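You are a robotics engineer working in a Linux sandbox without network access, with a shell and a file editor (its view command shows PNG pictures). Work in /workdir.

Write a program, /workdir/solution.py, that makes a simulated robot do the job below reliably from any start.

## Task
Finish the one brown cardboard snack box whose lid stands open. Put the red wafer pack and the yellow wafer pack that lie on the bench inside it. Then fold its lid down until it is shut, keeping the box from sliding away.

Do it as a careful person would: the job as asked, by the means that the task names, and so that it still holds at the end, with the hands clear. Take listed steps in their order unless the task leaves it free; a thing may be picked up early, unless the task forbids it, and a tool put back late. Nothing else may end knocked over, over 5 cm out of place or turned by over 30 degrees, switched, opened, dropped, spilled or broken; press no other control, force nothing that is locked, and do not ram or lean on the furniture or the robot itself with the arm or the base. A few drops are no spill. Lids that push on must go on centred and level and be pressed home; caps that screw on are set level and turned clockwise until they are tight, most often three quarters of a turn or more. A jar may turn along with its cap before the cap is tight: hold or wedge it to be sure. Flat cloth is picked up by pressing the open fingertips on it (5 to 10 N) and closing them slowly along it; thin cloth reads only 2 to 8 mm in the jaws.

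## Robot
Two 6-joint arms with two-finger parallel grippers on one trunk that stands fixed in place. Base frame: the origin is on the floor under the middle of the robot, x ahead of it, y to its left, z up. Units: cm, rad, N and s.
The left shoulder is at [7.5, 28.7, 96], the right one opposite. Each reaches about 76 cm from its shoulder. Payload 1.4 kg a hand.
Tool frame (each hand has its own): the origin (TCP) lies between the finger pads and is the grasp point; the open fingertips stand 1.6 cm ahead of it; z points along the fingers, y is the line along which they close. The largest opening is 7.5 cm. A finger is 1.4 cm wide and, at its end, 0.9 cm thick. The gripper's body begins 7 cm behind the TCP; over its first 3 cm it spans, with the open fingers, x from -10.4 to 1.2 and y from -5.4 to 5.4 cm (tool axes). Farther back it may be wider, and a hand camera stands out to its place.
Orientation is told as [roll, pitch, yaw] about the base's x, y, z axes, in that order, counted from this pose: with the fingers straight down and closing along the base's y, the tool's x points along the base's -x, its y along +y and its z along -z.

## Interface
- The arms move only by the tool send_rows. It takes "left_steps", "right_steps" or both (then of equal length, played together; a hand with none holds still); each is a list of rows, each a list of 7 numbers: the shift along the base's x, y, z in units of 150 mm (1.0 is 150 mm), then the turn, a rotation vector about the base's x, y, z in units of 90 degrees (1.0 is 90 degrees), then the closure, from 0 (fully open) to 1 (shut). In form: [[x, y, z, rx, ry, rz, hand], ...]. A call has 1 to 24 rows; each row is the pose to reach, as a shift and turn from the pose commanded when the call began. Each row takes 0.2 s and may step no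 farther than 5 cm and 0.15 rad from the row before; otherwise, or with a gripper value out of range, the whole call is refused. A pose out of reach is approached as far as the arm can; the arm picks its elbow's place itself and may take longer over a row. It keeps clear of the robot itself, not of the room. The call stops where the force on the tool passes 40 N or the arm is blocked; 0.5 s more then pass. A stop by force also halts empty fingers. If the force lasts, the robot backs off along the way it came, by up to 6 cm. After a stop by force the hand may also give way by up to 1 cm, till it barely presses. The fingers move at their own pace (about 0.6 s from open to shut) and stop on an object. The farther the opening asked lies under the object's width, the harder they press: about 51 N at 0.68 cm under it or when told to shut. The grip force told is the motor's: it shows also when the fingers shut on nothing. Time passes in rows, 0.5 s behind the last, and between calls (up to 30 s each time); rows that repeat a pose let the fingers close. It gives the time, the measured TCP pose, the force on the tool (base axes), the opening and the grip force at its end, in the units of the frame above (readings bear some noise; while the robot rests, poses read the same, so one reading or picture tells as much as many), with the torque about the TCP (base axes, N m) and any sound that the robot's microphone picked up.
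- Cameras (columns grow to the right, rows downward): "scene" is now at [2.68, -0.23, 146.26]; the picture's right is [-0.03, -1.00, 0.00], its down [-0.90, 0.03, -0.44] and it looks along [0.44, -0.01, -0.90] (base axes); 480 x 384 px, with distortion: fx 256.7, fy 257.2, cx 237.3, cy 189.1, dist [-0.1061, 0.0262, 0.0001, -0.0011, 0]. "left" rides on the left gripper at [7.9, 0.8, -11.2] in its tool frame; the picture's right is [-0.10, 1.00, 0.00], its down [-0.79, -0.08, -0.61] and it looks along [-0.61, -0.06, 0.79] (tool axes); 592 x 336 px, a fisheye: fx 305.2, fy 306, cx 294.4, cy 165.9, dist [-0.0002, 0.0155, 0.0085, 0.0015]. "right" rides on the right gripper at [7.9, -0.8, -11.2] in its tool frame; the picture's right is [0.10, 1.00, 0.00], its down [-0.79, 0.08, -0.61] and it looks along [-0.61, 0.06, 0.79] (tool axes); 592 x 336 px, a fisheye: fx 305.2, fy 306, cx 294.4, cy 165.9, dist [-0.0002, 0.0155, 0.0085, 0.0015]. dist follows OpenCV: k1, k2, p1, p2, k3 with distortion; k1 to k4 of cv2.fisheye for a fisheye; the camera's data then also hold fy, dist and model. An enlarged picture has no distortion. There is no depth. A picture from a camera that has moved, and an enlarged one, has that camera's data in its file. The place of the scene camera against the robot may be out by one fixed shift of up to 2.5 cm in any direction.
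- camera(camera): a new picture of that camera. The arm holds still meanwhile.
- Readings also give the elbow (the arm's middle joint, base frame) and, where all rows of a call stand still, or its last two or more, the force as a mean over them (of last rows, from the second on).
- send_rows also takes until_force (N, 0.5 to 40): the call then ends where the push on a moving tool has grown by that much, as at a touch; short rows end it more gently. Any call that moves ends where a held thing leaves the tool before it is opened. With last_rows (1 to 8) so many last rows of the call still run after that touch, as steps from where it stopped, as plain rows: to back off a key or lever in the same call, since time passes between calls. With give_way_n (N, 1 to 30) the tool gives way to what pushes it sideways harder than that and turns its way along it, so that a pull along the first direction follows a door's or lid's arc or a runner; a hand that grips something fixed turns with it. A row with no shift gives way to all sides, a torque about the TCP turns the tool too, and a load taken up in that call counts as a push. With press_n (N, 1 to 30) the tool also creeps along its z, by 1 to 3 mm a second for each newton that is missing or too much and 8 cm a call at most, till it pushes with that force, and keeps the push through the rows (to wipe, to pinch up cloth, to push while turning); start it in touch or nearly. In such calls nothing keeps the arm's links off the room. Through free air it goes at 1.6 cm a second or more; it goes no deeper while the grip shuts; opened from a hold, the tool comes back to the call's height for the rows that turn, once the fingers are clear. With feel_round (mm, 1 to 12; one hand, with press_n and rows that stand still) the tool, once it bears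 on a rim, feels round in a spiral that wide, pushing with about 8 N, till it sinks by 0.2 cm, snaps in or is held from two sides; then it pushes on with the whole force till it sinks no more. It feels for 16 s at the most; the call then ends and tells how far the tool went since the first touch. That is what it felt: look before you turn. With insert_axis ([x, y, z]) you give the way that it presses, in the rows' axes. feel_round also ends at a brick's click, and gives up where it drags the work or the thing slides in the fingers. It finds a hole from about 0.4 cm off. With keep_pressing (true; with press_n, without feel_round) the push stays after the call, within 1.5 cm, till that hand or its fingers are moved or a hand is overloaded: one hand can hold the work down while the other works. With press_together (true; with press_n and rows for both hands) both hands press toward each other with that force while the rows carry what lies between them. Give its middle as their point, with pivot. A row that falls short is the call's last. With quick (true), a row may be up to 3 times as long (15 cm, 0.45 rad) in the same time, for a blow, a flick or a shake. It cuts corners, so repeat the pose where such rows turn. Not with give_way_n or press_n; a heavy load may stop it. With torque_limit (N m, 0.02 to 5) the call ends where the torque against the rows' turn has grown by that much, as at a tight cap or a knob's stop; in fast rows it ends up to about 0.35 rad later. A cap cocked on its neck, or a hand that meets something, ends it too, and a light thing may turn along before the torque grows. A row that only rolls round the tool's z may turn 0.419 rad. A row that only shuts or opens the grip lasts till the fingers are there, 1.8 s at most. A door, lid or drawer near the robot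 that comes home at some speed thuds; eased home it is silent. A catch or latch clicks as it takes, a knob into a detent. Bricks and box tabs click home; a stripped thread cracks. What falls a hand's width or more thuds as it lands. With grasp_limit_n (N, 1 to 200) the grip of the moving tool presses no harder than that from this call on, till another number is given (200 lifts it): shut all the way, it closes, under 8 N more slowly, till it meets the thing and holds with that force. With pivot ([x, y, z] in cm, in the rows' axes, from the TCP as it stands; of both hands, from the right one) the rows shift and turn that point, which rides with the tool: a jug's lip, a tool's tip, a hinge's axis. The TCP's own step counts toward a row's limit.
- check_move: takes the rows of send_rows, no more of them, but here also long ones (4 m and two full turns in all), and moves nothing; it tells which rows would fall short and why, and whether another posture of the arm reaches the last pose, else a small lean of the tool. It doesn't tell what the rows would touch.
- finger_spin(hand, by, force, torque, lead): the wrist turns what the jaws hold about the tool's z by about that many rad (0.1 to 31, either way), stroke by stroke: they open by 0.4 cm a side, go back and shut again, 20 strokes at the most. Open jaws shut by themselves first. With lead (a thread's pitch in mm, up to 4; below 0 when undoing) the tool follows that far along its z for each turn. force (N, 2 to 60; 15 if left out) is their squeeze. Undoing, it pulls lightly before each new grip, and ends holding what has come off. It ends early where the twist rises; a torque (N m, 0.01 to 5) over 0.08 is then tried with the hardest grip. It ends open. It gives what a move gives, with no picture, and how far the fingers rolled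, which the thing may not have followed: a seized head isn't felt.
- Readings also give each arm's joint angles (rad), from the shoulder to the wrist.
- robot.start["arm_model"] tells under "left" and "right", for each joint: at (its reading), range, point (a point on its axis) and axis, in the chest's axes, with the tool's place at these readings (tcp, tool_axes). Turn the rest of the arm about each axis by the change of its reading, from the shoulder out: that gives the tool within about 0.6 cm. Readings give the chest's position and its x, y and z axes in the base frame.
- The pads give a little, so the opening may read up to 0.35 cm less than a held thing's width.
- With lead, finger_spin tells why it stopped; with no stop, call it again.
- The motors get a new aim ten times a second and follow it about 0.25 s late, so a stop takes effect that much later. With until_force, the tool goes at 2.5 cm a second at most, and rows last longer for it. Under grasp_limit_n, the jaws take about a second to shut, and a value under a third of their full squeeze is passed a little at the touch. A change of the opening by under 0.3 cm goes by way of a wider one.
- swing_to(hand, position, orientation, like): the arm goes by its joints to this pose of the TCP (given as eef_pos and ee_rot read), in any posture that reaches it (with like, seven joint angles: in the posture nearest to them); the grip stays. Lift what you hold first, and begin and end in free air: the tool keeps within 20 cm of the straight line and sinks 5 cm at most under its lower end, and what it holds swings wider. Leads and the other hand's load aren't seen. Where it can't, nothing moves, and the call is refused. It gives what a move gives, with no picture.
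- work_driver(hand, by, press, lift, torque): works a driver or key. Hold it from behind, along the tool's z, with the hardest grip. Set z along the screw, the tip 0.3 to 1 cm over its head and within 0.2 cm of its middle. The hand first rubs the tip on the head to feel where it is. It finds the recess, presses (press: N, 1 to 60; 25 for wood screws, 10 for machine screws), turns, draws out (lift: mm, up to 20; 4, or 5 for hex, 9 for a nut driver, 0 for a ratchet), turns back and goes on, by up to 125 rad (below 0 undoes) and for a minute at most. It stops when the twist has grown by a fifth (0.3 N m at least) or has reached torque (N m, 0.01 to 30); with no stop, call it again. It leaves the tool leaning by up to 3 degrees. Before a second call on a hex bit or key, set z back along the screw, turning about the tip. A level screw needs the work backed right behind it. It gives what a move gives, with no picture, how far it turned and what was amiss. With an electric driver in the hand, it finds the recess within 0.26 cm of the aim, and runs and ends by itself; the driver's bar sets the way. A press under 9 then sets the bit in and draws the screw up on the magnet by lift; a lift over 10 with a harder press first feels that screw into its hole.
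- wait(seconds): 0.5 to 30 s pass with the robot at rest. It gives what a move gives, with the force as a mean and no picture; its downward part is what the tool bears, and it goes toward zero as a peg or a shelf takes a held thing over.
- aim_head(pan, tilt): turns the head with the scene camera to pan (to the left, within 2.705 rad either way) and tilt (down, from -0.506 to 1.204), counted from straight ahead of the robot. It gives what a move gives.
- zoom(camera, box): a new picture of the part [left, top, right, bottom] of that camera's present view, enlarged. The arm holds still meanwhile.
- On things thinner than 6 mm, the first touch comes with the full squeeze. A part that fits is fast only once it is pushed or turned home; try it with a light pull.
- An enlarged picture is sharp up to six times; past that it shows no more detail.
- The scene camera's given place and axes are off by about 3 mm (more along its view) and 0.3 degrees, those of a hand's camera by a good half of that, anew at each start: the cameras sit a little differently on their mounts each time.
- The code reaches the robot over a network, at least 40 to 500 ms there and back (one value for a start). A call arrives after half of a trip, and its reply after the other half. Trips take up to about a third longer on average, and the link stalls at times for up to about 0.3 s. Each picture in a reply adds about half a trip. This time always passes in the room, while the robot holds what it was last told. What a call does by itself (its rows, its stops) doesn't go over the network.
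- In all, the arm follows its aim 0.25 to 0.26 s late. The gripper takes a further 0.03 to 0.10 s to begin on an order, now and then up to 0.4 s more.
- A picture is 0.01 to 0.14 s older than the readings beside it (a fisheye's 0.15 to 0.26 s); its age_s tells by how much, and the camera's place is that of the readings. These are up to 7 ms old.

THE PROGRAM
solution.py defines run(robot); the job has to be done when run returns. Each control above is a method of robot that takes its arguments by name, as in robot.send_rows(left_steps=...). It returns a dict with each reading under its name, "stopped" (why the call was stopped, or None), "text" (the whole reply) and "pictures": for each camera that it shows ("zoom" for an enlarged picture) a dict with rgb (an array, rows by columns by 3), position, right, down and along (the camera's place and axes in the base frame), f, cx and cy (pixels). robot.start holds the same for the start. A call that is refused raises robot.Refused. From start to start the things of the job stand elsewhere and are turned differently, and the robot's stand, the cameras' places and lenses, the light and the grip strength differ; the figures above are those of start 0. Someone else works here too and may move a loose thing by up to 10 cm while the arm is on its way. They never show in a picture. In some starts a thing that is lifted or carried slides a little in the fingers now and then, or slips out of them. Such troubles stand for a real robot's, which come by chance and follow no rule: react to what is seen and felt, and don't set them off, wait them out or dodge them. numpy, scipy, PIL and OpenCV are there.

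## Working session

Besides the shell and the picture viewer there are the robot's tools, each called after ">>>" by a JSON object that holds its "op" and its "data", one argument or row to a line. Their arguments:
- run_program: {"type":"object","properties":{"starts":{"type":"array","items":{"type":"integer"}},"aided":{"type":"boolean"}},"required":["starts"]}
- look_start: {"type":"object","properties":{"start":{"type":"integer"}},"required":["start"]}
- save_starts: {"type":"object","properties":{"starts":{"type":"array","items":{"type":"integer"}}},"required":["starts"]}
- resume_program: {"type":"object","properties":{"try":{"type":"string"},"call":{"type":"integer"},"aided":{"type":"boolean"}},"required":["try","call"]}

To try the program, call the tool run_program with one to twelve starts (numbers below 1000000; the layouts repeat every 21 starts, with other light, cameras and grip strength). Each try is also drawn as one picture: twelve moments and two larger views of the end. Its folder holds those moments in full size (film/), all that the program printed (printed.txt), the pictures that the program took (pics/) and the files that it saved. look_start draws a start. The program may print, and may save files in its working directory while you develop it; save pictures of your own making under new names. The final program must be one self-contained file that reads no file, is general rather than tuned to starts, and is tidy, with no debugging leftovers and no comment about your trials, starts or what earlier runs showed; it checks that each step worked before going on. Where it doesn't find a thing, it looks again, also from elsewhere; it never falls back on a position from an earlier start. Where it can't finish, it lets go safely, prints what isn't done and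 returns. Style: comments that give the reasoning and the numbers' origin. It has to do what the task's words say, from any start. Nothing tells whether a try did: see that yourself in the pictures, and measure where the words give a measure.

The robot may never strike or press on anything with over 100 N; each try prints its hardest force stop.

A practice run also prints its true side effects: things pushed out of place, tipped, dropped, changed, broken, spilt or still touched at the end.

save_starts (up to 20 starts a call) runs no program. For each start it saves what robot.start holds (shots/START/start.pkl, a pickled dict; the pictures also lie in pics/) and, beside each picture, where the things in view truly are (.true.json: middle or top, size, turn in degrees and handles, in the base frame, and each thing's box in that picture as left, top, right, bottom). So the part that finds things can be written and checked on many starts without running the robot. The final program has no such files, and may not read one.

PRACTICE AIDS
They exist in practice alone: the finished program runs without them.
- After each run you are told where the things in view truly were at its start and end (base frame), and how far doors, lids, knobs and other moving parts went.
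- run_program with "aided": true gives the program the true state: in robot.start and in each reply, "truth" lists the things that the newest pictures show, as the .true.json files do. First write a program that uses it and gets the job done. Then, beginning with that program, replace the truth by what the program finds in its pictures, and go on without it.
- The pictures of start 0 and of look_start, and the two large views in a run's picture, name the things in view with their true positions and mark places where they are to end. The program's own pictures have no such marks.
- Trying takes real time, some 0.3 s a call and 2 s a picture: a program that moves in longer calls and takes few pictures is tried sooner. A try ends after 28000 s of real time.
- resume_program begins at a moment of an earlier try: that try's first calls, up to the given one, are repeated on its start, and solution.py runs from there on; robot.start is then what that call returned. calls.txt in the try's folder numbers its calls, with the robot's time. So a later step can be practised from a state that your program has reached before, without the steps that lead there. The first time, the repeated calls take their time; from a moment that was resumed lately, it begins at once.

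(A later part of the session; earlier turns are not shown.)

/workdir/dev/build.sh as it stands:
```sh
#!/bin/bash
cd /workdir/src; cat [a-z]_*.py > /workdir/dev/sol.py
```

>>> {"op": "run_program", "data": {
  "starts": [43,44,46,47,49,51,52,54,55,57,58,59],
  "aided": true
}}

```text
start 43: the program ran to its end; ended at 395 s after 171 calls; force stops 0; side effects: none; picture: runs/039_start43/film.png
truly, at the start (base frame, cm): wafer pack middle [48.3, -8.0, 72.0], turned 55.0 degrees; snack box top [56.4, 6.5, 71.1], turned -168.0 degrees; wafer pack middle [57.7, 20.9, 72.0], turned -57.0 degrees; lid middle [58.1, -1.7, 83.8], turned to 117.4 degrees (shut 0.0, open 115.0); snack box middle [56.4, 6.5, 74.2], turned -168.0 degrees
truly, at the end (base frame, cm): wafer pack middle [60.0, 8.1, 72.1], turned -79.0 degrees; snack box top [56.8, 6.7, 71.1], turned -169.0 degrees; wafer pack middle [55.2, 6.6, 72.1], turned -78.0 degrees; lid middle [56.6, 7.7, 77.0], turned to 0.8 degrees (shut 0.0, open 115.0)
truly, parts that move: lid turns from 0 (shut) to 115 (open) degrees: 117.4 at the start, -0 to 119.3 on the way, 0.8 at the end; left front corner flap turns from 0 (shut) to 90 (open) degrees: 3.6 at the start, 3.6 to 178.2 on the way, 178.2 at the end; left front corner flap turns from 0 (shut) to 90 (open) degrees: 3.6 at the start, 3.6 to 3.6 on the way, 3.6 at the end; left front corner flap turns from 0 (shut) to 90 (open) degrees: 1.1 at the start, 1.1 to 1.1 on the way, 1.1 at the end; left side wall front tab turns from 0 (shut) to 60 (open) degrees: -0 at the start, -0 to -0 on the way, -0 at the end; left side wall rear tab turns from 0 (shut) to 60 (open) degrees: -0 at the start, -0 to -0 on the way, -0 at the end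; left side wall turns from 0 (shut) to 90 (open) degrees: 2.2 at the start, 2.2 to 2.2 on the way, 2.2 at the end; front wall turns from 0 (shut) to 90 (open) degrees: 0 at the start, 0 to 0 on the way, 0 at the end
Looking again: test slip.
Both packs are in the box and its lid is shut.

start 44: the program ran to its end; ended at 615 s after 195 calls; force stops 0; side effects: box was pushed out of place; picture: runs/039_start44/film.png
truly, at the start (base frame, cm): wafer pack middle [43.5, -27.8, 72.0], turned -46.0 degrees; snack box top [43.9, -7.9, 71.1], turned -118.0 degrees; wafer pack middle [56.1, 13.7, 72.0], turned 107.0 degrees; lid middle [51.3, -11.8, 83.8], turned to 117.3 degrees (shut 0.0, open 115.0); snack box middle [43.9, -7.9, 74.2], turned -118.0 degrees
truly, at the end (base frame, cm): wafer pack middle [42.9, -10.8, 72.1], turned -27.0 degrees; snack box top [42.2, -13.1, 71.1], turned -117.0 degrees; wafer pack middle [41.6, -15.3, 72.1], turned 156.0 degrees; lid middle [50.0, -17.0, 83.7], turned to 120.3 degrees (shut 0.0, open 115.0)
truly, parts that move: lid turns from 0 (shut) to 115 (open) degrees: 117.3 at the start, 117.3 to 120.4 on the way, 120.3 at the end; front wall turns from 0 (shut) to 90 (open) degrees: 0 at the start, 0 to 0 on the way, 0 at the end; front wall turns from 0 (shut) to 90 (open) degrees: 0 at the start, 0 to 0 on the way, 0 at the end; right front corner flap turns from 0 (shut) to 90 (open) degrees: 0 at the start, 0 to 0 on the way, 0 at the end; right front corner flap turns from 0 (shut) to 90 (open) degrees: 0 at the start, 0 to 0 on the way, 0 at the end; left front corner flap turns from 0 (shut) to 90 (open) degrees: 3.6 at the start, 3.6 to 3.6 on the way, 3.6 at the end; left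 front corner flap turns from 0 (shut) to 90 (open) degrees: 1.1 at the start, 1.1 to 1.1 on the way, 1.1 at the end; right front corner flap turns from 0 (shut) to 90 (open) degrees: 0 at the start, 0 to 0 on the way, 0 at the end
Looking again: test slip.
Looking again: the box is not where it was.
Looking again: the left arm was stopped (out of reach).
Looking again: the left arm was stopped (out of reach).
Looking again: the left arm was stopped (out of reach).
Looking again: the left arm was stopped (out of reach).
Looking again: the left arm was stopped (out of reach).
Looking again: the left arm was stopped (out of reach).
Looking again: the left arm was stopped (out of reach).
Looking again: the left arm was stopped (out of reach).
Looking again: the left arm was stopped (out of reach).
Not done: the lid is not shut.

start 46: the program ran to its end; ended at 352 s after 164 calls; force stops 0; side effects: none; picture: runs/039_start46/film.png
truly, at the start (base frame, cm): wafer pack middle [50.0, -22.2, 72.0], turned -156.0 degrees; snack box top [50.9, -7.0, 71.1], turned -111.0 degrees; wafer pack middle [61.0, 8.4, 72.0], turned 50.0 degrees; lid middle [58.8, -10.0, 83.8], turned to 117.4 degrees (shut 0.0, open 115.0); snack box middle [50.9, -7.0, 74.2], turned -111.0 degrees
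truly, at the end (base frame, cm): wafer pack middle [51.2, -4.3, 72.1], turned 163.0 degrees; wafer pack middle [49.9, -8.8, 72.1], turned -23.0 degrees; lid middle [49.9, -6.5, 77.0], turned to 0.8 degrees (shut 0.0, open 115.0)
truly, parts that move: lid turns from 0 (shut) to 115 (open) degrees: 117.4 at the start, -0 to 118.4 on the way, 0.8 at the end; left front corner flap turns from 0 (shut) to 90 (open) degrees: 3.6 at the start, 3.6 to 3.6 on the way, 3.6 at the end; left front corner flap tab turns from 0 (shut) to 60 (open) degrees: -0 at the start, -0 to -0 on the way, -0 at the end; left front corner flap turns from 0 (shut) to 90 (open) degrees: 3.6 at the start, 3.6 to 3.6 on the way, 3.6 at the end; left front corner flap turns from 0 (shut) to 90 (open) degrees: 1.1 at the start, 1.1 to 1.1 on the way, 1.1 at the end; front wall turns from 0 (shut) to 90 (open) degrees: 0 at the start, 0 to 0 on the way, 0 at the end; front wall turns from 0 (shut) to 90 (open) degrees: 0 at the start, 0 to 0 on the way, 0 at the end; right front corner flap tab turns from 0 (shut) to 60 (open) degrees: 0.1 at the start, 0.1 to 0.1 on the way, 0.1 at the end
Looking again: test slip.
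Both packs are in the box and its lid is shut.

start 47: the program ran to its end; ended at 380 s after 152 calls; force stops 0; side effects: none; picture: runs/039_start47/film.png
truly, at the start (base frame, cm): wafer pack middle [64.3, -27.4, 72.0], turned 76.0 degrees; snack box top [50.0, 3.8, 71.1], turned -156.0 degrees; wafer pack middle [65.4, 20.1, 72.0], turned 165.0 degrees; lid middle [53.4, -3.9, 83.8], turned to 117.3 degrees (shut 0.0, open 115.0); snack box middle [50.0, 3.8, 74.2], turned -156.0 degrees
truly, at the end (base frame, cm): wafer pack middle [53.2, 5.7, 72.1], turned -62.0 degrees; snack box top [50.4, 4.1, 71.1], turned -156.0 degrees; wafer pack middle [47.6, 2.9, 72.1], turned 114.0 degrees; lid middle [50.0, 5.1, 77.0], turned to 0.8 degrees (shut 0.0, open 115.0)
truly, parts that move: lid turns from 0 (shut) to 115 (open) degrees: 117.3 at the start, -0 to 119.5 on the way, 0.8 at the end; right front corner flap turns from 0 (shut) to 90 (open) degrees: 0 at the start, 0 to 0 on the way, 0 at the end; front wall turns from 0 (shut) to 90 (open) degrees: 0 at the start, 0 to 0 on the way, 0 at the end; left front corner flap turns from 0 (shut) to 90 (open) degrees: 3.6 at the start, 3.6 to 178.2 on the way, 3.6 at the end; right side wall turns from 0 (shut) to 90 (open) degrees: 0 at the start, 0 to 0 on the way, 0 at the end; left side wall turns from 0 (shut) to 90 (open) degrees: 2.5 at the start, 2.2 to 2.5 on the way, 2.2 at the end; right front corner flap tab turns from 0 (shut) to 60 (open) degrees: 0.1 at the start, 0.1 to 0.1 on the way, 0.1 at the end; right front corner flap turns from 0 (shut) to 90 (open) degrees: 0 at the start, 0 to 0 on the way, 0 at the end
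Looking again: test slip.
Both packs are in the box and its lid is shut.

start 49: the program ran to its end; ended at 431 s after 139 calls; force stops 0; side effects: none; picture: runs/039_start49/film.png
truly, at the start (base frame, cm): wafer pack middle [48.5, -31.5, 72.0], turned -21.0 degrees; snack box top [43.3, -7.7, 71.1], turned -171.0 degrees; wafer pack middle [48.1, 18.1, 72.0], turned -19.0 degrees; lid middle [44.7, -16.0, 83.8], turned to 117.3 degrees (shut 0.0, open 115.0); snack box middle [43.3, -7.7, 74.2], turned -171.0 degrees
truly, at the end (base frame, cm): wafer pack middle [45.2, -4.1, 72.1], turned 15.0 degrees; wafer pack middle [38.2, -7.7, 73.1], turned -81.0 degrees; lid middle [43.6, -6.3, 77.0], turned to 0.8 degrees (shut 0.0, open 115.0)
truly, parts that move: lid turns from 0 (shut) to 115 (open) degrees: 117.3 at the start, -0 to 118.7 on the way, 0.8 at the end; front wall turns from 0 (shut) to 90 (open) degrees: 0 at the start, 0 to 0 on the way, 0 at the end; right front corner flap turns from 0 (shut) to 90 (open) degrees: 0 at the start, 0 to 0 on the way, 0 at the end; left front corner flap turns from 0 (shut) to 90 (open) degrees: 3.6 at the start, 3.6 to 3.6 on the way, 3.6 at the end; right side wall turns from 0 (shut) to 90 (open) degrees: 0 at the start, 0 to 0 on the way, 0 at the end; left side wall turns from 0 (shut) to 90 (open) degrees: 2.5 at the start, 2.2 to 2.5 on the way, 2.2 at the end; right front corner flap tab turns from 0 (shut) to 60 (open) degrees: 0.1 at the start, 0.1 to 0.1 on the way, 0.1 at the end; front wall turns from 0 (shut) to 90 (open) degrees: 0 at the start, 0 to 0 on the way, 0 at the end
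Looking again: test slip.
Looking again: the red pack lies where no hand can get at it.
Looking again: the red pack lies where no hand can get at it.
Both packs are in the box and its lid is shut.

start 51: the program ran to its end; ended at 315 s after 135 calls; force stops 0; side effects: none; picture: runs/039_start51/film.png
truly, at the start (base frame, cm): wafer pack middle [67.2, -39.1, 72.0], turned -50.0 degrees; snack box top [61.3, 7.6, 71.1], turned -143.0 degrees; wafer pack middle [63.9, 25.6, 72.0], turned 61.0 degrees; lid middle [66.4, 0.9, 83.8], turned to 117.4 degrees (shut 0.0, open 115.0); snack box middle [61.3, 7.6, 74.2], turned -143.0 degrees
truly, at the end (base frame, cm): wafer pack middle [62.8, 9.0, 72.1], turned -59.0 degrees; snack box top [61.1, 7.6, 71.1], turned -141.0 degrees; wafer pack middle [58.3, 5.6, 72.1], turned -51.0 degrees; lid middle [60.4, 8.4, 77.0], turned to 0.8 degrees (shut 0.0, open 115.0)
truly, parts that move: lid turns from 0 (shut) to 115 (open) degrees: 117.4 at the start, -0 to 119.5 on the way, 0.8 at the end; right front corner flap turns from 0 (shut) to 90 (open) degrees: 0 at the start, 0 to 0 on the way, 0 at the end; front wall turns from 0 (shut) to 90 (open) degrees: 0 at the start, 0 to 0 on the way, 0 at the end; left front corner flap turns from 0 (shut) to 90 (open) degrees: 3.6 at the start, 3.6 to 3.6 on the way, 3.6 at the end; left front corner flap turns from 0 (shut) to 90 (open) degrees: 1.1 at the start, 1.1 to 1.1 on the way, 1.1 at the end; right side wall turns from 0 (shut) to 90 (open) degrees: 0 at the start, 0 to 0 on the way, 0 at the end; left side wall turns from 0 (shut) to 90 (open) degrees: 2.5 at the start, 2.2 to 2.5 on the way, 2.2 at the end; left front corner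 flap tab turns from 0 (shut) to 60 (open) degrees: -0 at the start, -0 to -0 on the way, -0 at the end
Looking again: the right arm was stopped (stopped in row 8 (right hand): the held thing left the tool; the commanded pose is now the measured one).
Both packs are in the box and its lid is shut.

start 52: the program ran to its end; ended at 291 s after 111 calls; force stops 0; side effects: none; picture: runs/039_start52/film.png
truly, at the start (base frame, cm): wafer pack middle [54.6, -7.5, 72.0], turned 22.0 degrees; snack box top [55.5, 7.6, 71.1], turned 158.0 degrees; wafer pack middle [63.7, 28.1, 72.0], turned -3.0 degrees; lid middle [52.4, -0.2, 83.8], turned to 117.4 degrees (shut 0.0, open 115.0); snack box middle [55.5, 7.6, 74.2], turned 158.0 degrees
truly, at the end (base frame, cm): wafer pack middle [54.4, 5.9, 72.1], turned -24.0 degrees; snack box top [55.5, 7.5, 71.1], turned 159.0 degrees; wafer pack middle [55.4, 7.5, 74.1], turned -21.0 degrees; lid middle [55.9, 8.5, 77.0], turned to 0.8 degrees (shut 0.0, open 115.0)
truly, parts that move: lid turns from 0 (shut) to 115 (open) degrees: 117.4 at the start, -0 to 119.1 on the way, 0.8 at the end; left front corner flap turns from 0 (shut) to 90 (open) degrees: 3.6 at the start, 3.6 to 178.2 on the way, 3.6 at the end; left side wall front tab turns from 0 (shut) to 60 (open) degrees: -0 at the start, -0 to -0 on the way, -0 at the end; left front corner flap tab turns from 0 (shut) to 60 (open) degrees: -0 at the start, -0 to -0 on the way, -0 at the end; left front corner flap turns from 0 (shut) to 90 (open) degrees: 3.6 at the start, 3.6 to 3.6 on the way, 3.6 at the end; left front corner flap turns from 0 (shut) to 90 (open) degrees: 1.1 at the start, 1.1 to 1.1 on the way, 1.1 at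 the end; front wall turns from 0 (shut) to 90 (open) degrees: 0 at the start, 0 to 0 on the way, 0 at the end; right front corner flap turns from 0 (shut) to 90 (open) degrees: 0 at the start, 0 to 0 on the way, 0 at the end
Looking again: test slip.
Both packs are in the box and its lid is shut.

start 54: the program ran to its end; ended at 797 s after 312 calls; force stops 0; side effects: none; picture: runs/039_start54/film.png
truly, at the start (base frame, cm): wafer pack middle [54.8, -40.3, 72.0], turned 143.0 degrees; snack box top [64.0, -1.4, 71.1], turned -175.0 degrees; wafer pack middle [48.1, 22.9, 72.0], turned -126.0 degrees; lid middle [64.8, -9.8, 83.8], turned to 117.4 degrees (shut 0.0, open 115.0)
truly, at the end (base frame, cm): wafer pack middle [62.8, 1.2, 72.1], turned -175.0 degrees; snack box top [63.7, -1.4, 71.1], turned -175.0 degrees; wafer pack middle [62.5, -3.3, 72.1], turned -176.0 degrees; lid middle [64.4, -9.9, 83.8], turned to 118.7 degrees (shut 0.0, open 115.0)
truly, parts that move: lid turns from 0 (shut) to 115 (open) degrees: 117.4 at the start, 117.4 to 118.7 on the way, 118.7 at the end; left front corner flap turns from 0 (shut) to 90 (open) degrees: 3.6 at the start, 3.6 to 3.6 on the way, 3.6 at the end; front wall turns from 0 (shut) to 90 (open) degrees: 0 at the start, 0 to 0 on the way, 0 at the end; left side wall turns from 0 (shut) to 90 (open) degrees: 2.2 at the start, 2.2 to 2.5 on the way, 2.2 at the end; left side wall front tab turns from 0 (shut) to 60 (open) degrees: -0 at the start, -0 to -0 on the way, -0 at the end; left front corner flap turns from 0 (shut) to 90 (open) degrees: 3.6 at the start, 3.6 to 3.6 on the way, 3.6 at the end; left front corner flap turns from 0 (shut) to 90 (open) degrees: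 1.1 at the start, 1.1 to 1.1 on the way, 1.1 at the end; left side wall rear tab turns from 0 (shut) to 60 (open) degrees: -0 at the start, -0 to -0 on the way, -0 at the end
Looking again: test slip.
Looking again: the red pack is not where it was.
Looking again: the red pack is not where it was.
Looking again: the red pack is not where it was.
Looking again: the red pack is not to be seen in the box.
Looking again: the red pack cannot be found.
Looking again: the red pack cannot be found.
Looking again: the red pack cannot be found.
Looking again: the red pack cannot be found.
Not done: the red pack is not in the box; the lid is not shut.

start 55: the program ran to its end; ended at 242 s after 109 calls; force stops 0; side effects: none; picture: runs/039_start55/film.png
truly, at the start (base frame, cm): wafer pack middle [55.6, -33.8, 72.0], turned -44.0 degrees; snack box top [52.0, -6.1, 71.1], turned -123.0 degrees; wafer pack middle [41.0, 27.4, 72.0], turned 107.0 degrees; lid middle [59.1, -10.7, 83.8], turned to 117.4 degrees (shut 0.0, open 115.0); snack box middle [52.0, -6.1, 74.2], turned -123.0 degrees
truly, at the end (base frame, cm): wafer pack middle [51.7, -5.1, 72.1], turned -43.0 degrees; wafer pack middle [49.5, -9.6, 72.1], turned 143.0 degrees; lid middle [51.0, -5.4, 77.0], turned to 0.8 degrees (shut 0.0, open 115.0)
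truly, parts that move: lid turns from 0 (shut) to 115 (open) degrees: 117.4 at the start, -0 to 119.9 on the way, 0.8 at the end; left front corner flap turns from 0 (shut) to 90 (open) degrees: 3.6 at the start, 3.6 to 3.6 on the way, 3.6 at the end; front wall turns from 0 (shut) to 90 (open) degrees: 0 at the start, 0 to 0 on the way, 0 at the end; left front corner flap tab turns from 0 (shut) to 60 (open) degrees: -0 at the start, -0 to -0 on the way, -0 at the end; front wall turns from 0 (shut) to 90 (open) degrees: 0 at the start, 0 to 0 on the way, 0 at the end; front wall turns from 0 (shut) to 90 (open) degrees: 0 at the start, 0 to 0 on the way, 0 at the end; right front corner flap tab turns from 0 (shut) to 60 (open) degrees: 0.1 at the start, 0.1 to 0.1 on the way, 0.1 at the end; right front corner flap turns from 0 (shut) to 90 (open) degrees: 0 at the start, 0 to 0 on the way, 0 at the end
Looking again: test slip.
Both packs are in the box and its lid is shut.

start 57: the program ran to its end; ended at 342 s after 157 calls; force stops 0; side effects: none; picture: runs/039_start57/film.png
truly, at the start (base frame, cm): wafer pack middle [57.9, -11.3, 72.0], turned 61.0 degrees; snack box top [47.3, 2.7, 71.1], turned -99.0 degrees; wafer pack middle [61.9, 29.1, 72.0], turned 124.0 degrees; lid middle [55.6, 1.4, 83.8], turned to 117.3 degrees (shut 0.0, open 115.0); snack box middle [47.3, 2.7, 74.2], turned -99.0 degrees
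truly, at the end (base frame, cm): wafer pack middle [47.2, -0.1, 72.1], turned -6.0 degrees; snack box top [47.3, 2.8, 71.1], turned -99.0 degrees; wafer pack middle [47.5, 5.4, 72.1], turned 171.0 degrees; lid middle [46.3, 2.9, 77.0], turned to 0.8 degrees (shut 0.0, open 115.0)
truly, parts that move: lid turns from 0 (shut) to 115 (open) degrees: 117.3 at the start, -0 to 118.4 on the way, 0.8 at the end; front wall turns from 0 (shut) to 90 (open) degrees: 0 at the start, 0 to 0 on the way, 0 at the end; left front corner flap turns from 0 (shut) to 90 (open) degrees: 3.6 at the start, 3.6 to 178.2 on the way, 3.6 at the end; right front corner flap turns from 0 (shut) to 90 (open) degrees: 0 at the start, 0 to 0 on the way, 0 at the end; left side wall turns from 0 (shut) to 90 (open) degrees: 2.5 at the start, 2.2 to 2.5 on the way, 2.2 at the end; right side wall turns from 0 (shut) to 90 (open) degrees: 0 at the start, 0 to 0 on the way, 0 at the end; left front corner flap tab turns from 0 (shut) to 60 (open) degrees: -0 at the start, -0 to -0 on the way, -0 at the end; left front corner flap turns from 0 (shut) to 90 (open) degrees: 3.6 at the start, 3.6 to 3.6 on the way, 3.6 at the end
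Looking again: test slip.
Both packs are in the box and its lid is shut.

start 58: the program ran to its end; ended at 349 s after 146 calls; force stops 0; side effects: none; picture: runs/039_start58/film.png
truly, at the start (base frame, cm): wafer pack middle [52.2, -27.9, 72.0], turned -56.0 degrees; snack box top [50.8, 3.8, 71.1], turned 8.0 degrees; wafer pack middle [66.0, 11.7, 72.0], turned 141.0 degrees; lid middle [49.6, 12.1, 83.8], turned to 117.4 degrees (shut 0.0, open 115.0); snack box middle [50.8, 3.8, 74.2], turned 8.0 degrees
truly, at the end (base frame, cm): wafer pack middle [52.8, 3.7, 72.1], turned 100.0 degrees; snack box top [51.0, 3.4, 71.1], turned 9.0 degrees; wafer pack middle [49.2, 2.4, 73.5], turned -170.0 degrees; lid middle [51.2, 2.3, 77.0], turned to 0.8 degrees (shut 0.0, open 115.0)
truly, parts that move: lid turns from 0 (shut) to 115 (open) degrees: 117.4 at the start, -0 to 117.8 on the way, 0.8 at the end; left front corner flap turns from 0 (shut) to 90 (open) degrees: 3.6 at the start, 3.6 to 178.2 on the way, 3.6 at the end; front wall turns from 0 (shut) to 90 (open) degrees: 0 at the start, 0 to 0 on the way, 0 at the end; right front corner flap turns from 0 (shut) to 90 (open) degrees: 0 at the start, 0 to 0 on the way, 0 at the end; left side wall turns from 0 (shut) to 90 (open) degrees: 2.5 at the start, 2.2 to 2.5 on the way, 2.2 at the end; front wall turns from 0 (shut) to 90 (open) degrees: 0 at the start, 0 to 0 on the way, 0 at the end; front wall turns from 0 (shut) to 90 (open) degrees: 0 at the start, 0 to 0 on the way, 0 at the end; right front corner flap tab turns from 0 (shut) to 60 (open) degrees: 0.1 at the start, 0.1 to 0.1 on the way, 0.1 at the end
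Looking again: test slip.
Both packs are in the box and its lid is shut.

start 59: the program ran to its end; ended at 415 s after 175 calls; force stops 0; side effects: none; picture: runs/039_start59/film.png
truly, at the start (base frame, cm): wafer pack middle [56.9, -3.1, 72.0], turned -5.0 degrees; snack box top [61.3, 9.7, 71.1], turned -180.0 degrees; wafer pack middle [60.4, 24.4, 72.0], turned 109.0 degrees; lid middle [61.3, 1.3, 83.8], turned to 117.4 degrees (shut 0.0, open 115.0); snack box middle [61.3, 9.7, 74.2], turned -180.0 degrees
truly, at the end (base frame, cm): wafer pack middle [63.6, 10.0, 72.1], turned -91.0 degrees; snack box top [61.4, 10.0, 71.1], turned -180.0 degrees; wafer pack middle [59.4, 11.9, 73.4], turned 179.0 degrees; lid middle [61.4, 11.1, 77.0], turned to 0.8 degrees (shut 0.0, open 115.0)
truly, parts that move: lid turns from 0 (shut) to 115 (open) degrees: 117.4 at the start, -0 to 118 on the way, 0.8 at the end; left side wall turns from 0 (shut) to 90 (open) degrees: 2.2 at the start, 2.2 to 2.2 on the way, 2.2 at the end; left front corner flap turns from 0 (shut) to 90 (open) degrees: 3.6 at the start, 3.6 to 178.2 on the way, 178.2 at the end; left side wall front tab turns from 0 (shut) to 60 (open) degrees: -0 at the start, -0 to -0 on the way, -0 at the end; left side wall rear tab turns from 0 (shut) to 60 (open) degrees: -0 at the start, -0 to -0 on the way, -0 at the end; left front corner flap turns from 0 (shut) to 90 (open) degrees: 1.1 at the start, 1.1 to 1.1 on the way, 1.1 at the end; left front corner flap turns from 0 (shut) to 90 (open) degrees: 3.6 at the start, 3.6 to 3.6 on the way, 3.6 at the end; left front corner flap tab turns from 0 (shut) to 60 (open) degrees: -0 at the start, -0 to -0 on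 the way, -0 at the end
Looking again: the left arm was stopped (stopped in row 7 (left hand): the held thing left the tool; the commanded pose is now the measured one).
Looking again: the left arm was stopped (stopped in row 7 (left hand): the held thing left the tool; the commanded pose is now the measured one).
Looking again: test slip.
Both packs are in the box and its lid is shut.
```

```bash
cd /workdir; python3 dev/sm.py 039 | cut -c1-420; grep -n "SCENARIO" runs/039_start44/log.txt; grep -vE "^\s+- (fit_nearby|measure_box|relay_plan|costs_of)" runs/039_start44/log.txt | cut -c1-200 | awk '/SCENARIO/{f=1} f' | head -120
```

```text
039_start43 Flr Frr !test slip pack:v055=0 pack:v064=0 pack:v065=0 pack:v068=0.73 Flr pack:v078=0.84 R7.1 Fly R2.9 C1.3r9 thud t392.8
039_start44 Frr R2.4 Fly !test slip Fly held:v104=0.76 held:v106=0.83 !the box is not where it was arby:v108=0.24 arby:v111=0.23 held:v116=0.8 arby:v116=0.44 R2.4 pack:v125=0.84 C1.8r9 !the left arm was stopped (out of reach) C1.8r9 !the left arm was stopped (out of reach) C1.8r9 !the left arm was stopped (out of reach) C1.8r9 !the left arm was stopped (out of reach) C1.8r9 !the left arm was stopped (out of reach) C1
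039_start46 Frr Frr R1.8 Fly !test slip pack:v087=0 pack:v096=0.78 pack:v097=0.81 pack:v098=0.78 pack:v099=0.78 Fry R5.0 C2.6r8 t350.8
039_start47 Frr thud !test slip pack:v042=0.82 pack:v043=0.81 pack:v044=0.81 pack:v045=0.81 Frr held:v065=0.82 held:v068=0 R3.8 Fly R2.1 C1.0r9 thud t378.6
039_start49 Frr !test slip DRAG !the red pack lies where no hand can get at it DRAG !the red pack lies where no hand can get at it Fly R6.5 C0.9r8 thud t428.4
039_start51 Frr STOP !the right arm was stopped (stopped in row 8 (right hand): the held thing left the tool; the commanded pose is now the measured one) Frr R7.3 Fly R3.0 C2.2r9 thud t312.9
039_start52 Flr R5.8 Fly Fly !test slip C1.5r17 C1.6r17 thud t288.9
039_start54 Frr Frr thud !test slip Frr pack:v052=0 !the red pack is not where it was Frr pack:v068=0 !the red pack is not where it was Fly R5.7 Frr pack:v123=0 !the red pack is not where it was Frr R5.7 pack:v157=0 pack:v160=0 pack:v164=0 !the red pack is not to be seen in the box pack:v180=0 pack:v183=0 pack:v186=0 pack:v191=0 pack:v194=0 pack:v198=0 !the red pack cannot be found pack:v213=0 pack:v217=0 pack:v220=0
039_start55 Frr !test slip Fly R4.7 C2.3r9 thud t240.5
039_start57 Frr DRAG Frr R2.4 Fly thud !test slip Fly R2.4 C3.0r9 t339.9
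039_start58 pack:v010=0.76 Frr thud !test slip pack:v039=0.76 Frr R2.2 pack:v073=0.79 Fly Fly R7.5 pack:v113=0.7 C1.1l8 t347.4
039_start59 DRAG Flr R3.8 Fly STOP !the left arm was stopped (stopped in row 7 (left hand): the held thing left the tool; the commanded pose is now the measured one) Fly STOP !the left arm was stopped (stopped in row 7 (left hand): the held thing left the tool; the commanded pose is now the measured one) Fly !test slip C1.4r8 thud t413.0
92:     SCENARIO {'slip': 0.53, 'nth': 2} pack at [43.17  1.94 84.98]
     SCENARIO {'slip': 0.53, 'nth': 2} pack at [43.17  1.94 84.98]
        T pack [44.6, -5.7, 72.1] -28.0 0 box [43.9, -7.9, 71.1] -118.0 pack [48.6, 4.4, 72.0] 151.0 180 lid 117.7 
     - work_jaws left 5.41 -> None 5.39 [0.0s]
     - work_jaws left -> None 0.06 [0.0s]
     ! travel test slip
   ! put_in_box test slip
 ! stow test slip
 > survey 
   - travel left P([ 23.3  45.7 101.1] z[-0.09 -0.03 -1.  ] y179) 4.00 -> None err [ 0.4  -0.05  0.37] 0.2 lead [0.  0.  0.4] w0.06 [0.1s]
   > find_packs 
     surface 196 [ 47.   -54.    72.32] [77.   34.75 72.32]
 > stow yellow
   > look_for left yellow
     > visit_box left yellow
       - travel left P([42.9 -5.1 90.9] z[ 0.15 -0.14 -0.98] y177) -> None err [-0.02  0.11  0.78] 0.4 lead [0.  0.  0.4] w7.49 [0.1s]
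       - align left P([44.3 -7.4 72.4] z[0.   0.01 1.  ] y-118) P([44.2 -7.1 72.3] z[0. 0. 1.] y-118) -> None shift [2.17 0.56 0.52] slack [ 5.75  2.24 -1.17] [0.0s]
       - find_pack v090 yellow -> Fit(1.00 n177 P([49.   5.3 73.1] z[-0.03 -0.04  1.  ] y-30))  [0.2s]
     < visit_box  -> Fit(1.00 n177 P([49.   5.3 73.1] z[-0.03 -0.04  1.  ] y-30))  [1.6s]
   < look_for  -> True  [1.6s]
   - direct_plan yellow [0. 0. 0. 0.] -> Plan(3.5 left G(0.4 P([48.7  5.6 74.4] z[ 0.37 -0.3  -0.88] y153) roll -5 [0. 0. 5.]) None)  [4.1s]
   > fetch yellow left G(0.4 P([48.7  5.6 74.4] z[ 0.37 -0.3  -0.88] y153) roll -5 [0. 0. 5.])
     - travel left P([46.2  7.7 80.6] z[ 0.37 -0.3  -0.88] y153) -> None err [ 0.22 -0.21  0.88] 0.9 lead [0.  0.  0.4] w6.18 [0.4s]
     - find_pack v094 yellow -> Fit(0.88 n177 P([48.8  5.5 73. ] z[ 0.01 -0.03  1.  ] y-29))  [17.4s]
     - settle left P([47.4  6.6 77. ] z[ 0.37 -0.3  -0.88] y153) -> None err [-0.04  0.1   0.08] 0.2 lead [ 0.1  -0.18 -0.08] w6.18 [0.0s]
     - find_pack v097 yellow -> Fit(0.91 n177 P([48.6  5.3 73.1] z[-0.   -0.01  1.  ] y-29))  [15.2s]
     - settle left P([48.3  5.6 74.4] z[ 0.37 -0.3  -0.88] y153) -> None err [-0.07  0.04  0.18] 0.2 lead [ 0.1  -0.18 -0.08] w6.18 [0.0s]
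     - find_pack v099 yellow -> Fit(0.85 n141 P([48.5  5.3 73.1] z[-0.   -0.01  1.  ] y-29))  [12.7s]
     - settle left P([48.3  5.5 74.4] z[ 0.37 -0.3  -0.88] y153) -> None err [ 0.1  -0.07  0.02] 0.3 lead [ 0.09 -0.19 -0.24] w6.18 [0.0s]
        T pack [44.6, -5.7, 72.1] -28.0 0 box [43.9, -7.9, 71.1] -118.0 pack [48.6, 4.2, 72.0] 151.0 180 lid 117.7 
     - work_jaws left -> None 3.96 [0.0s]
        T pack [44.6, -5.7, 72.1] -28.0 0 box [43.9, -7.9, 71.1] -118.0 pack [47.9, 4.5, 75.5] 151.0 178 lid 117.7 
     - find_held v104 yellow P([0.5 0.  1.3] z[-0.46 -0.14 -0.88] y-180) -> Fit(0.76 n111 P([ 2.8 -0.1  3.9] z[-0.96 -0.06 -0.26] y177))  [1.7s]
     - sight_load left v104 -> None P([ 2.8 -0.1  3.9] z[-0.96 -0.06 -0.26] y177) w3.96 [1.8s]
   < fetch  -> True  [48.6s]
   > put_in_box left [0. 0. 0. 0.]
     carry: highest 10.6 length 18 least x 40
     - travel left P([41.2 -8.1 87.3] z[ 0.79 -0.45 -0.42] y160) -> None err [-0.05  0.23 -0.4 ] 1.6 lead [0.  0.  0.4] w3.96 [0.2s]
        T pack [42.9, -10.8, 72.1] -27.0 0 box [42.2, -13.1, 71.1] -116.0 pack [41.9, -9.4, 84.6] 153.0 145 lid 120.4 
     - find_held v106 yellow P([ 2.8 -0.1  3.9] z[-0.96 -0.06 -0.26] y177) -> Fit(0.83 n111 P([ 2.8 -0.1  3.9] z[-0.96 -0.06 -0.26] y177))  [2.0s]
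     - sight_load left v106 -> None P([ 2.8 -0.1  3.9] z[-0.96 -0.06 -0.26] y177) w3.96 [2.0s]
     ! watch_box the box is not where it was
   ! put_in_box the box is not where it was
 ! stow the box is not where it was
 > survey 
   - search_box v109 2.07 72.32 -> None  [0.1s]
   - search_box v109 2.05 72.32 -> None  [0.1s]
   - search_box v109 1.57 72.32 -> None  [0.1s]
   carry: highest 10.6 length 17 least x 43
   - travel left P([48.3  5.5 79.4] z[ 0.37 -0.3  -0.88] y153) 4.00 -> None err [-0.12  0.06  0.59] 0.6 lead [0.  0.  0.4] w3.96 [0.4s]
      T pack [42.9, -10.8, 72.1] -27.0 0 box [42.2, -13.1, 71.1] -116.0 pack [48.1, 4.1, 77.5] 151.0 180 lid 120.4 
   - search_box v112 2.07 72.32 -> Fit(0.72 n428 P([ 42.2 -12.1  72.9] z[0. 0. 1.] y-116))  [0.7s]
   > find_packs 
 > stow yellow
   > put_in_box left [0. 0. 0. 0.]
     carry: highest 10.5 length 26 least x 38
     - travel left P([ 39.3 -13.3  87.3] z[ 0.8  -0.43 -0.42] y161) -> None err [-0.05  0.13  0.56] 0.9 lead [0.  0.  0.4] w3.96 [1.0s]
        T pack [42.9, -10.8, 72.1] -27.0 0 box [42.2, -13.1, 71.1] -116.0 pack [40.0, -14.7, 85.6] 156.0 143 lid 120.4 
     - find_held v116 yellow P([ 2.8 -0.1  3.9] z[-0.96 -0.06 -0.26] y177) -> Fit(0.80 n111 P([ 2.8 -0.1  4.2] z[-0.96 -0.06 -0.26] y177))  [2.1s]
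     - sight_load left v116 -> None P([ 2.8 -0.1  4.2] z[-0.96 -0.06 -0.26] y177) w3.96 [2.1s]
     - align left P([ 42.4 -12.2  72.2] z[-0.01 -0.    1.  ] y-116) P([ 42.2 -12.2  72.3] z[0. 0. 1.] y-117) -> None shift [2.21 0.92 0.65] slack [ 5.66  1.3  -1.28] [0.0s]
     release Rel(2.4 P([ 39.3 -13.3  78.6] z[ 0.8  -0.43 -0.42] y161) [2.7 0.  1.6]) pack at P([ 41.5 -14.8  74.4] z[ 0.16 -0.08  0.98] y-27) bench 72.32
     > let_go left Rel(2.4 P([ 39.3 -13.3  78.6] z[ 0.8  -0.43 -0.42] y161) [2.7 0.  1.6])
       - settle left P([ 39.3 -13.3  87.3] z[ 0.8  -0.43 -0.42] y161) -> None err [-0.06  0.13 -0.12] 0.6 lead [-0.   -0.17 -0.01] w3.96 [0.0s]
       - settle left P([ 39.3 -13.3  78.6] z[ 0.8  -0.43 -0.42] y161) 1.00 -> None err [ 0.01 -0.07  0.12] 0.2 lead [ 0.13 -0.31  0.17] w3.96 [0.0s]
          T pack [42.9, -10.8, 72.1] -27.0 0 box [42.2, -13.1, 71.1] -117.0 pack [41.6, -15.3, 72.1] 156.0 180 lid 120.3 
       - work_jaws left 4.90 -> None 4.88 [0.0s]
     > look_for left yellow
       > visit_box left yellow
         - travel left P([40.9 -7.4 90.2] z[ 0.11 -0.39 -0.91] y106) -> None err [-0.04 -0.1   0.74] 0.6 lead [0.  0.  0.4] w7.46 [0.1s]
         - align left P([ 42.3 -11.9  72.5] z[0.02 0.   1.  ] y-117) P([ 42.2 -12.2  72.3] z[0. 0. 1.] y-117) -> None shift [1.53 0.62 0.47] slack [ 5.2   2.15 -1.28] [0.0s]
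         - find_pack v125 yellow -> Fit(0.84 n129 P([ 40.6 -13.6  75.1] z[-0.04 -0.05  1.  ] y-24))  [13.8s]
       < visit_box  -> Fit(0.84 n129 P([ 40.6 -13.6  75.1] z[-0.04 -0.05  1.  ] y-24))  [15.1s]
     < look_for  -> True  [15.1s]
   < put_in_box  -> True  [19.2s]
 > survey 
   - travel left P([ 22.4  45.9 101. ] z[-0.09 -0.02 -1.  ] y179) 4.00 -> None err [0.27 0.03 0.39] 0.5 lead [0.  0.  0.4] w7.46 [0.1s]
   > find_packs 
     surface 210 [ 47.   -54.    72.32] [77.   34.75 72.32]
 > fold_lid 
   - closing_plan  -> Closing(1.8 right [ 0.21  0.61 -0.77] (0, 9.4) leave 9 P([35.9 -8.7 75.3] z[ 0.61 -0.46 -0.64] y57))  [9.1s]
   > approach left P([32.9 -6.9 78.6] z[ 0.61 -0.46 -0.64] y57)
     - travel left P([32.9 -6.9 78.6] z[ 0.61 -0.46 -0.64] y57) -> None err [ 0.15 -0.12  0.69] 0.6 lead [0.  0.  0.4] w0.0 [0.4s]
     - align left P([ 41.8 -12.3  72.4] z[-0.01  0.    1.  ] y-116) P([ 42.5 -12.2  72.3] z[0. 0. 1.] y-117) -> None shift [2.52 0.79 0.73] slack [ 5.74  1.39 -1.2 ] [0.0s]
        ?? ["left hand out of reach, approached as far as the arm can: row 1 (row 1: the arm would meet the robot's body; short by 0.3 cm and 0.0 rad)"] [ 1.22  0.66  0.    2.2  -0.6   1.97 -1.06]
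     ! settle the left arm was stopped (out of reach)
   ! approach the left arm was stopped (out of reach)
 ! fold_lid the left arm was stopped (out of reach)
 > survey 
   - travel left P([ 23.4  45.8 101.3] z[-0.09 -0.04 -0.99] y179) 4.00 -> None err [ 0.11  0.15 -0.07] 1.3 lead [0.  0.  0.4] w0.0 [0.3s]
   > find_packs 
     surface 209 [ 47.   -54.    72.32] [77.   34.75 72.32]
 > fold_lid 
   - closing_plan  -> Closing(1.8 right [ 0.21  0.61 -0.77] (0, 9.4) leave 9 P([35.9 -8.7 75.3] z[ 0.61 -0.46 -0.64] y57))  [9.5s]
   > approach left P([32.9 -6.9 78.6] z[ 0.61 -0.46 -0.64] y57)
        ?? ["left hand out of reach, approached as far as the arm can: row 17 (row 17: the arm would meet the robot's body; short by 0.4 cm and 0.017 rad)"] [ 1.22  0.65  0.    2.21 -0.59  1.98 -1.04]
     ! travel the left arm was stopped (out of reach)
   ! approach the left arm was stopped (out of reach)
 ! fold_lid the left arm was stopped (out of reach)
 > survey 
   - travel left P([ 23.4  45.8 101.3] z[-0.09 -0.04 -0.99] y179) 4.00 -> None err [ 0.02  0.23 -0.08] 1.7 lead [0.  0.  0.4] w0.0 [0.3s]
   > find_packs 
     surface 210 [ 47.   -54.    72.32] [77.   34.75 72.32]
 > fold_lid 
   - closing_plan  -> Closing(1.8 right [ 0.21  0.61 -0.77] (0, 9.4) leave 9 P([35.9 -8.7 75.3] z[ 0.61 -0.46 -0.64] y57))  [10.2s]
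   > approach left P([32.9 -6.9 78.6] z[ 0.61 -0.46 -0.64] y57)
        ?? ["left hand out of reach, approached as far as the arm can: row 15 (row 15: the arm would meet the robot's body; short by 0.6 cm and 0.035 rad)"] [ 1.21  0.64  0.    2.21 -0.57  1.95 -1.05]
     ! travel the left arm was stopped (out of reach)
   ! approach the left arm was stopped (out of reach)
 ! fold_lid the left arm was stopped (out of reach)
 > survey 
   - travel left P([ 23.4  45.8 101.3] z[-0.09 -0.04 -0.99] y179) 4.00 -> None err [-0.07  0.25 -0.3 ] 1.7 lead [0.  0.  0.4] w0.0 [0.3s]
   > find_packs 
     surface 210 [ 47.   -54.    72.32] [77.   34.75 72.32]
 > fold_lid 
   - closing_plan  -> Closing(1.8 right [ 0.21  0.61 -0.77] (0, 9.4) leave 9 P([35.9 -8.7 75.3] z[ 0.61 -0.46 -0.64] y57))  [11.3s]
   > approach left P([32.9 -6.9 78.6] z[ 0.61 -0.46 -0.64] y57)
        ?? ["left hand out of reach, approached as far as the arm can: row 16 (row 16: the arm would meet the robot's body; short by 0.5 cm and 0.035 rad)"] [ 1.21  0.64  0.    2.21 -0.57  1.96 -1.04]
     ! travel the left arm was stopped (out of reach)
   ! approach the left arm was stopped (out of reach)
 ! fold_lid the left arm was stopped (out of reach)
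```

```bash
cd /workdir; ls; ls dev; cat dev/scenarios.json; wc -l src/*.py; cp -r src dev/src_v30; bash dev/build.sh; cp dev/sol.py dev/sol_v30.py
```

```text
dev
pics
runs
shots
solution.py
src
start0
tab.py
__pycache__
bench.py
build.sh
cs.py
ed.py
err.pkl
fallback_014.py
he.py
he2.py
kin.py
mk.py
mv.py
rp.py
scenarios.json
sm.py
sol.py
sol_013.py
sol_019.py
sol_v25.py
sol_v28.py
sol_v29.py
src_v25
src_v28
src_v29
stub.py
t1.py
t10.py
t11.py
t12.py
t13.py
t14.py
t15.py
t16.py
t17.py
t18.py
t19.py
t2.py
t20.py
t21.py
t22.py
t23.py
t24.py
t25.py
t3.py
t30.py
t31.py
t32.py
t33.py
t34.py
t35.py
t36.py
t37.py
t38.py
t4.py
t40.py
t41.py
t42.py
t43.py
t44.py
t5.py
t6.py
t6h.py
t7.py
t8.py
t9.py
tl.py
tp.py
tv.py
tv2.py
tv3.py
tv4.py
viewhand.py
vis.py
wrap.py
[]   232 src/a_geometry.py
   517 src/b_vision.py
   615 src/c_planning.py
   652 src/d_job.py
  2016 total
```

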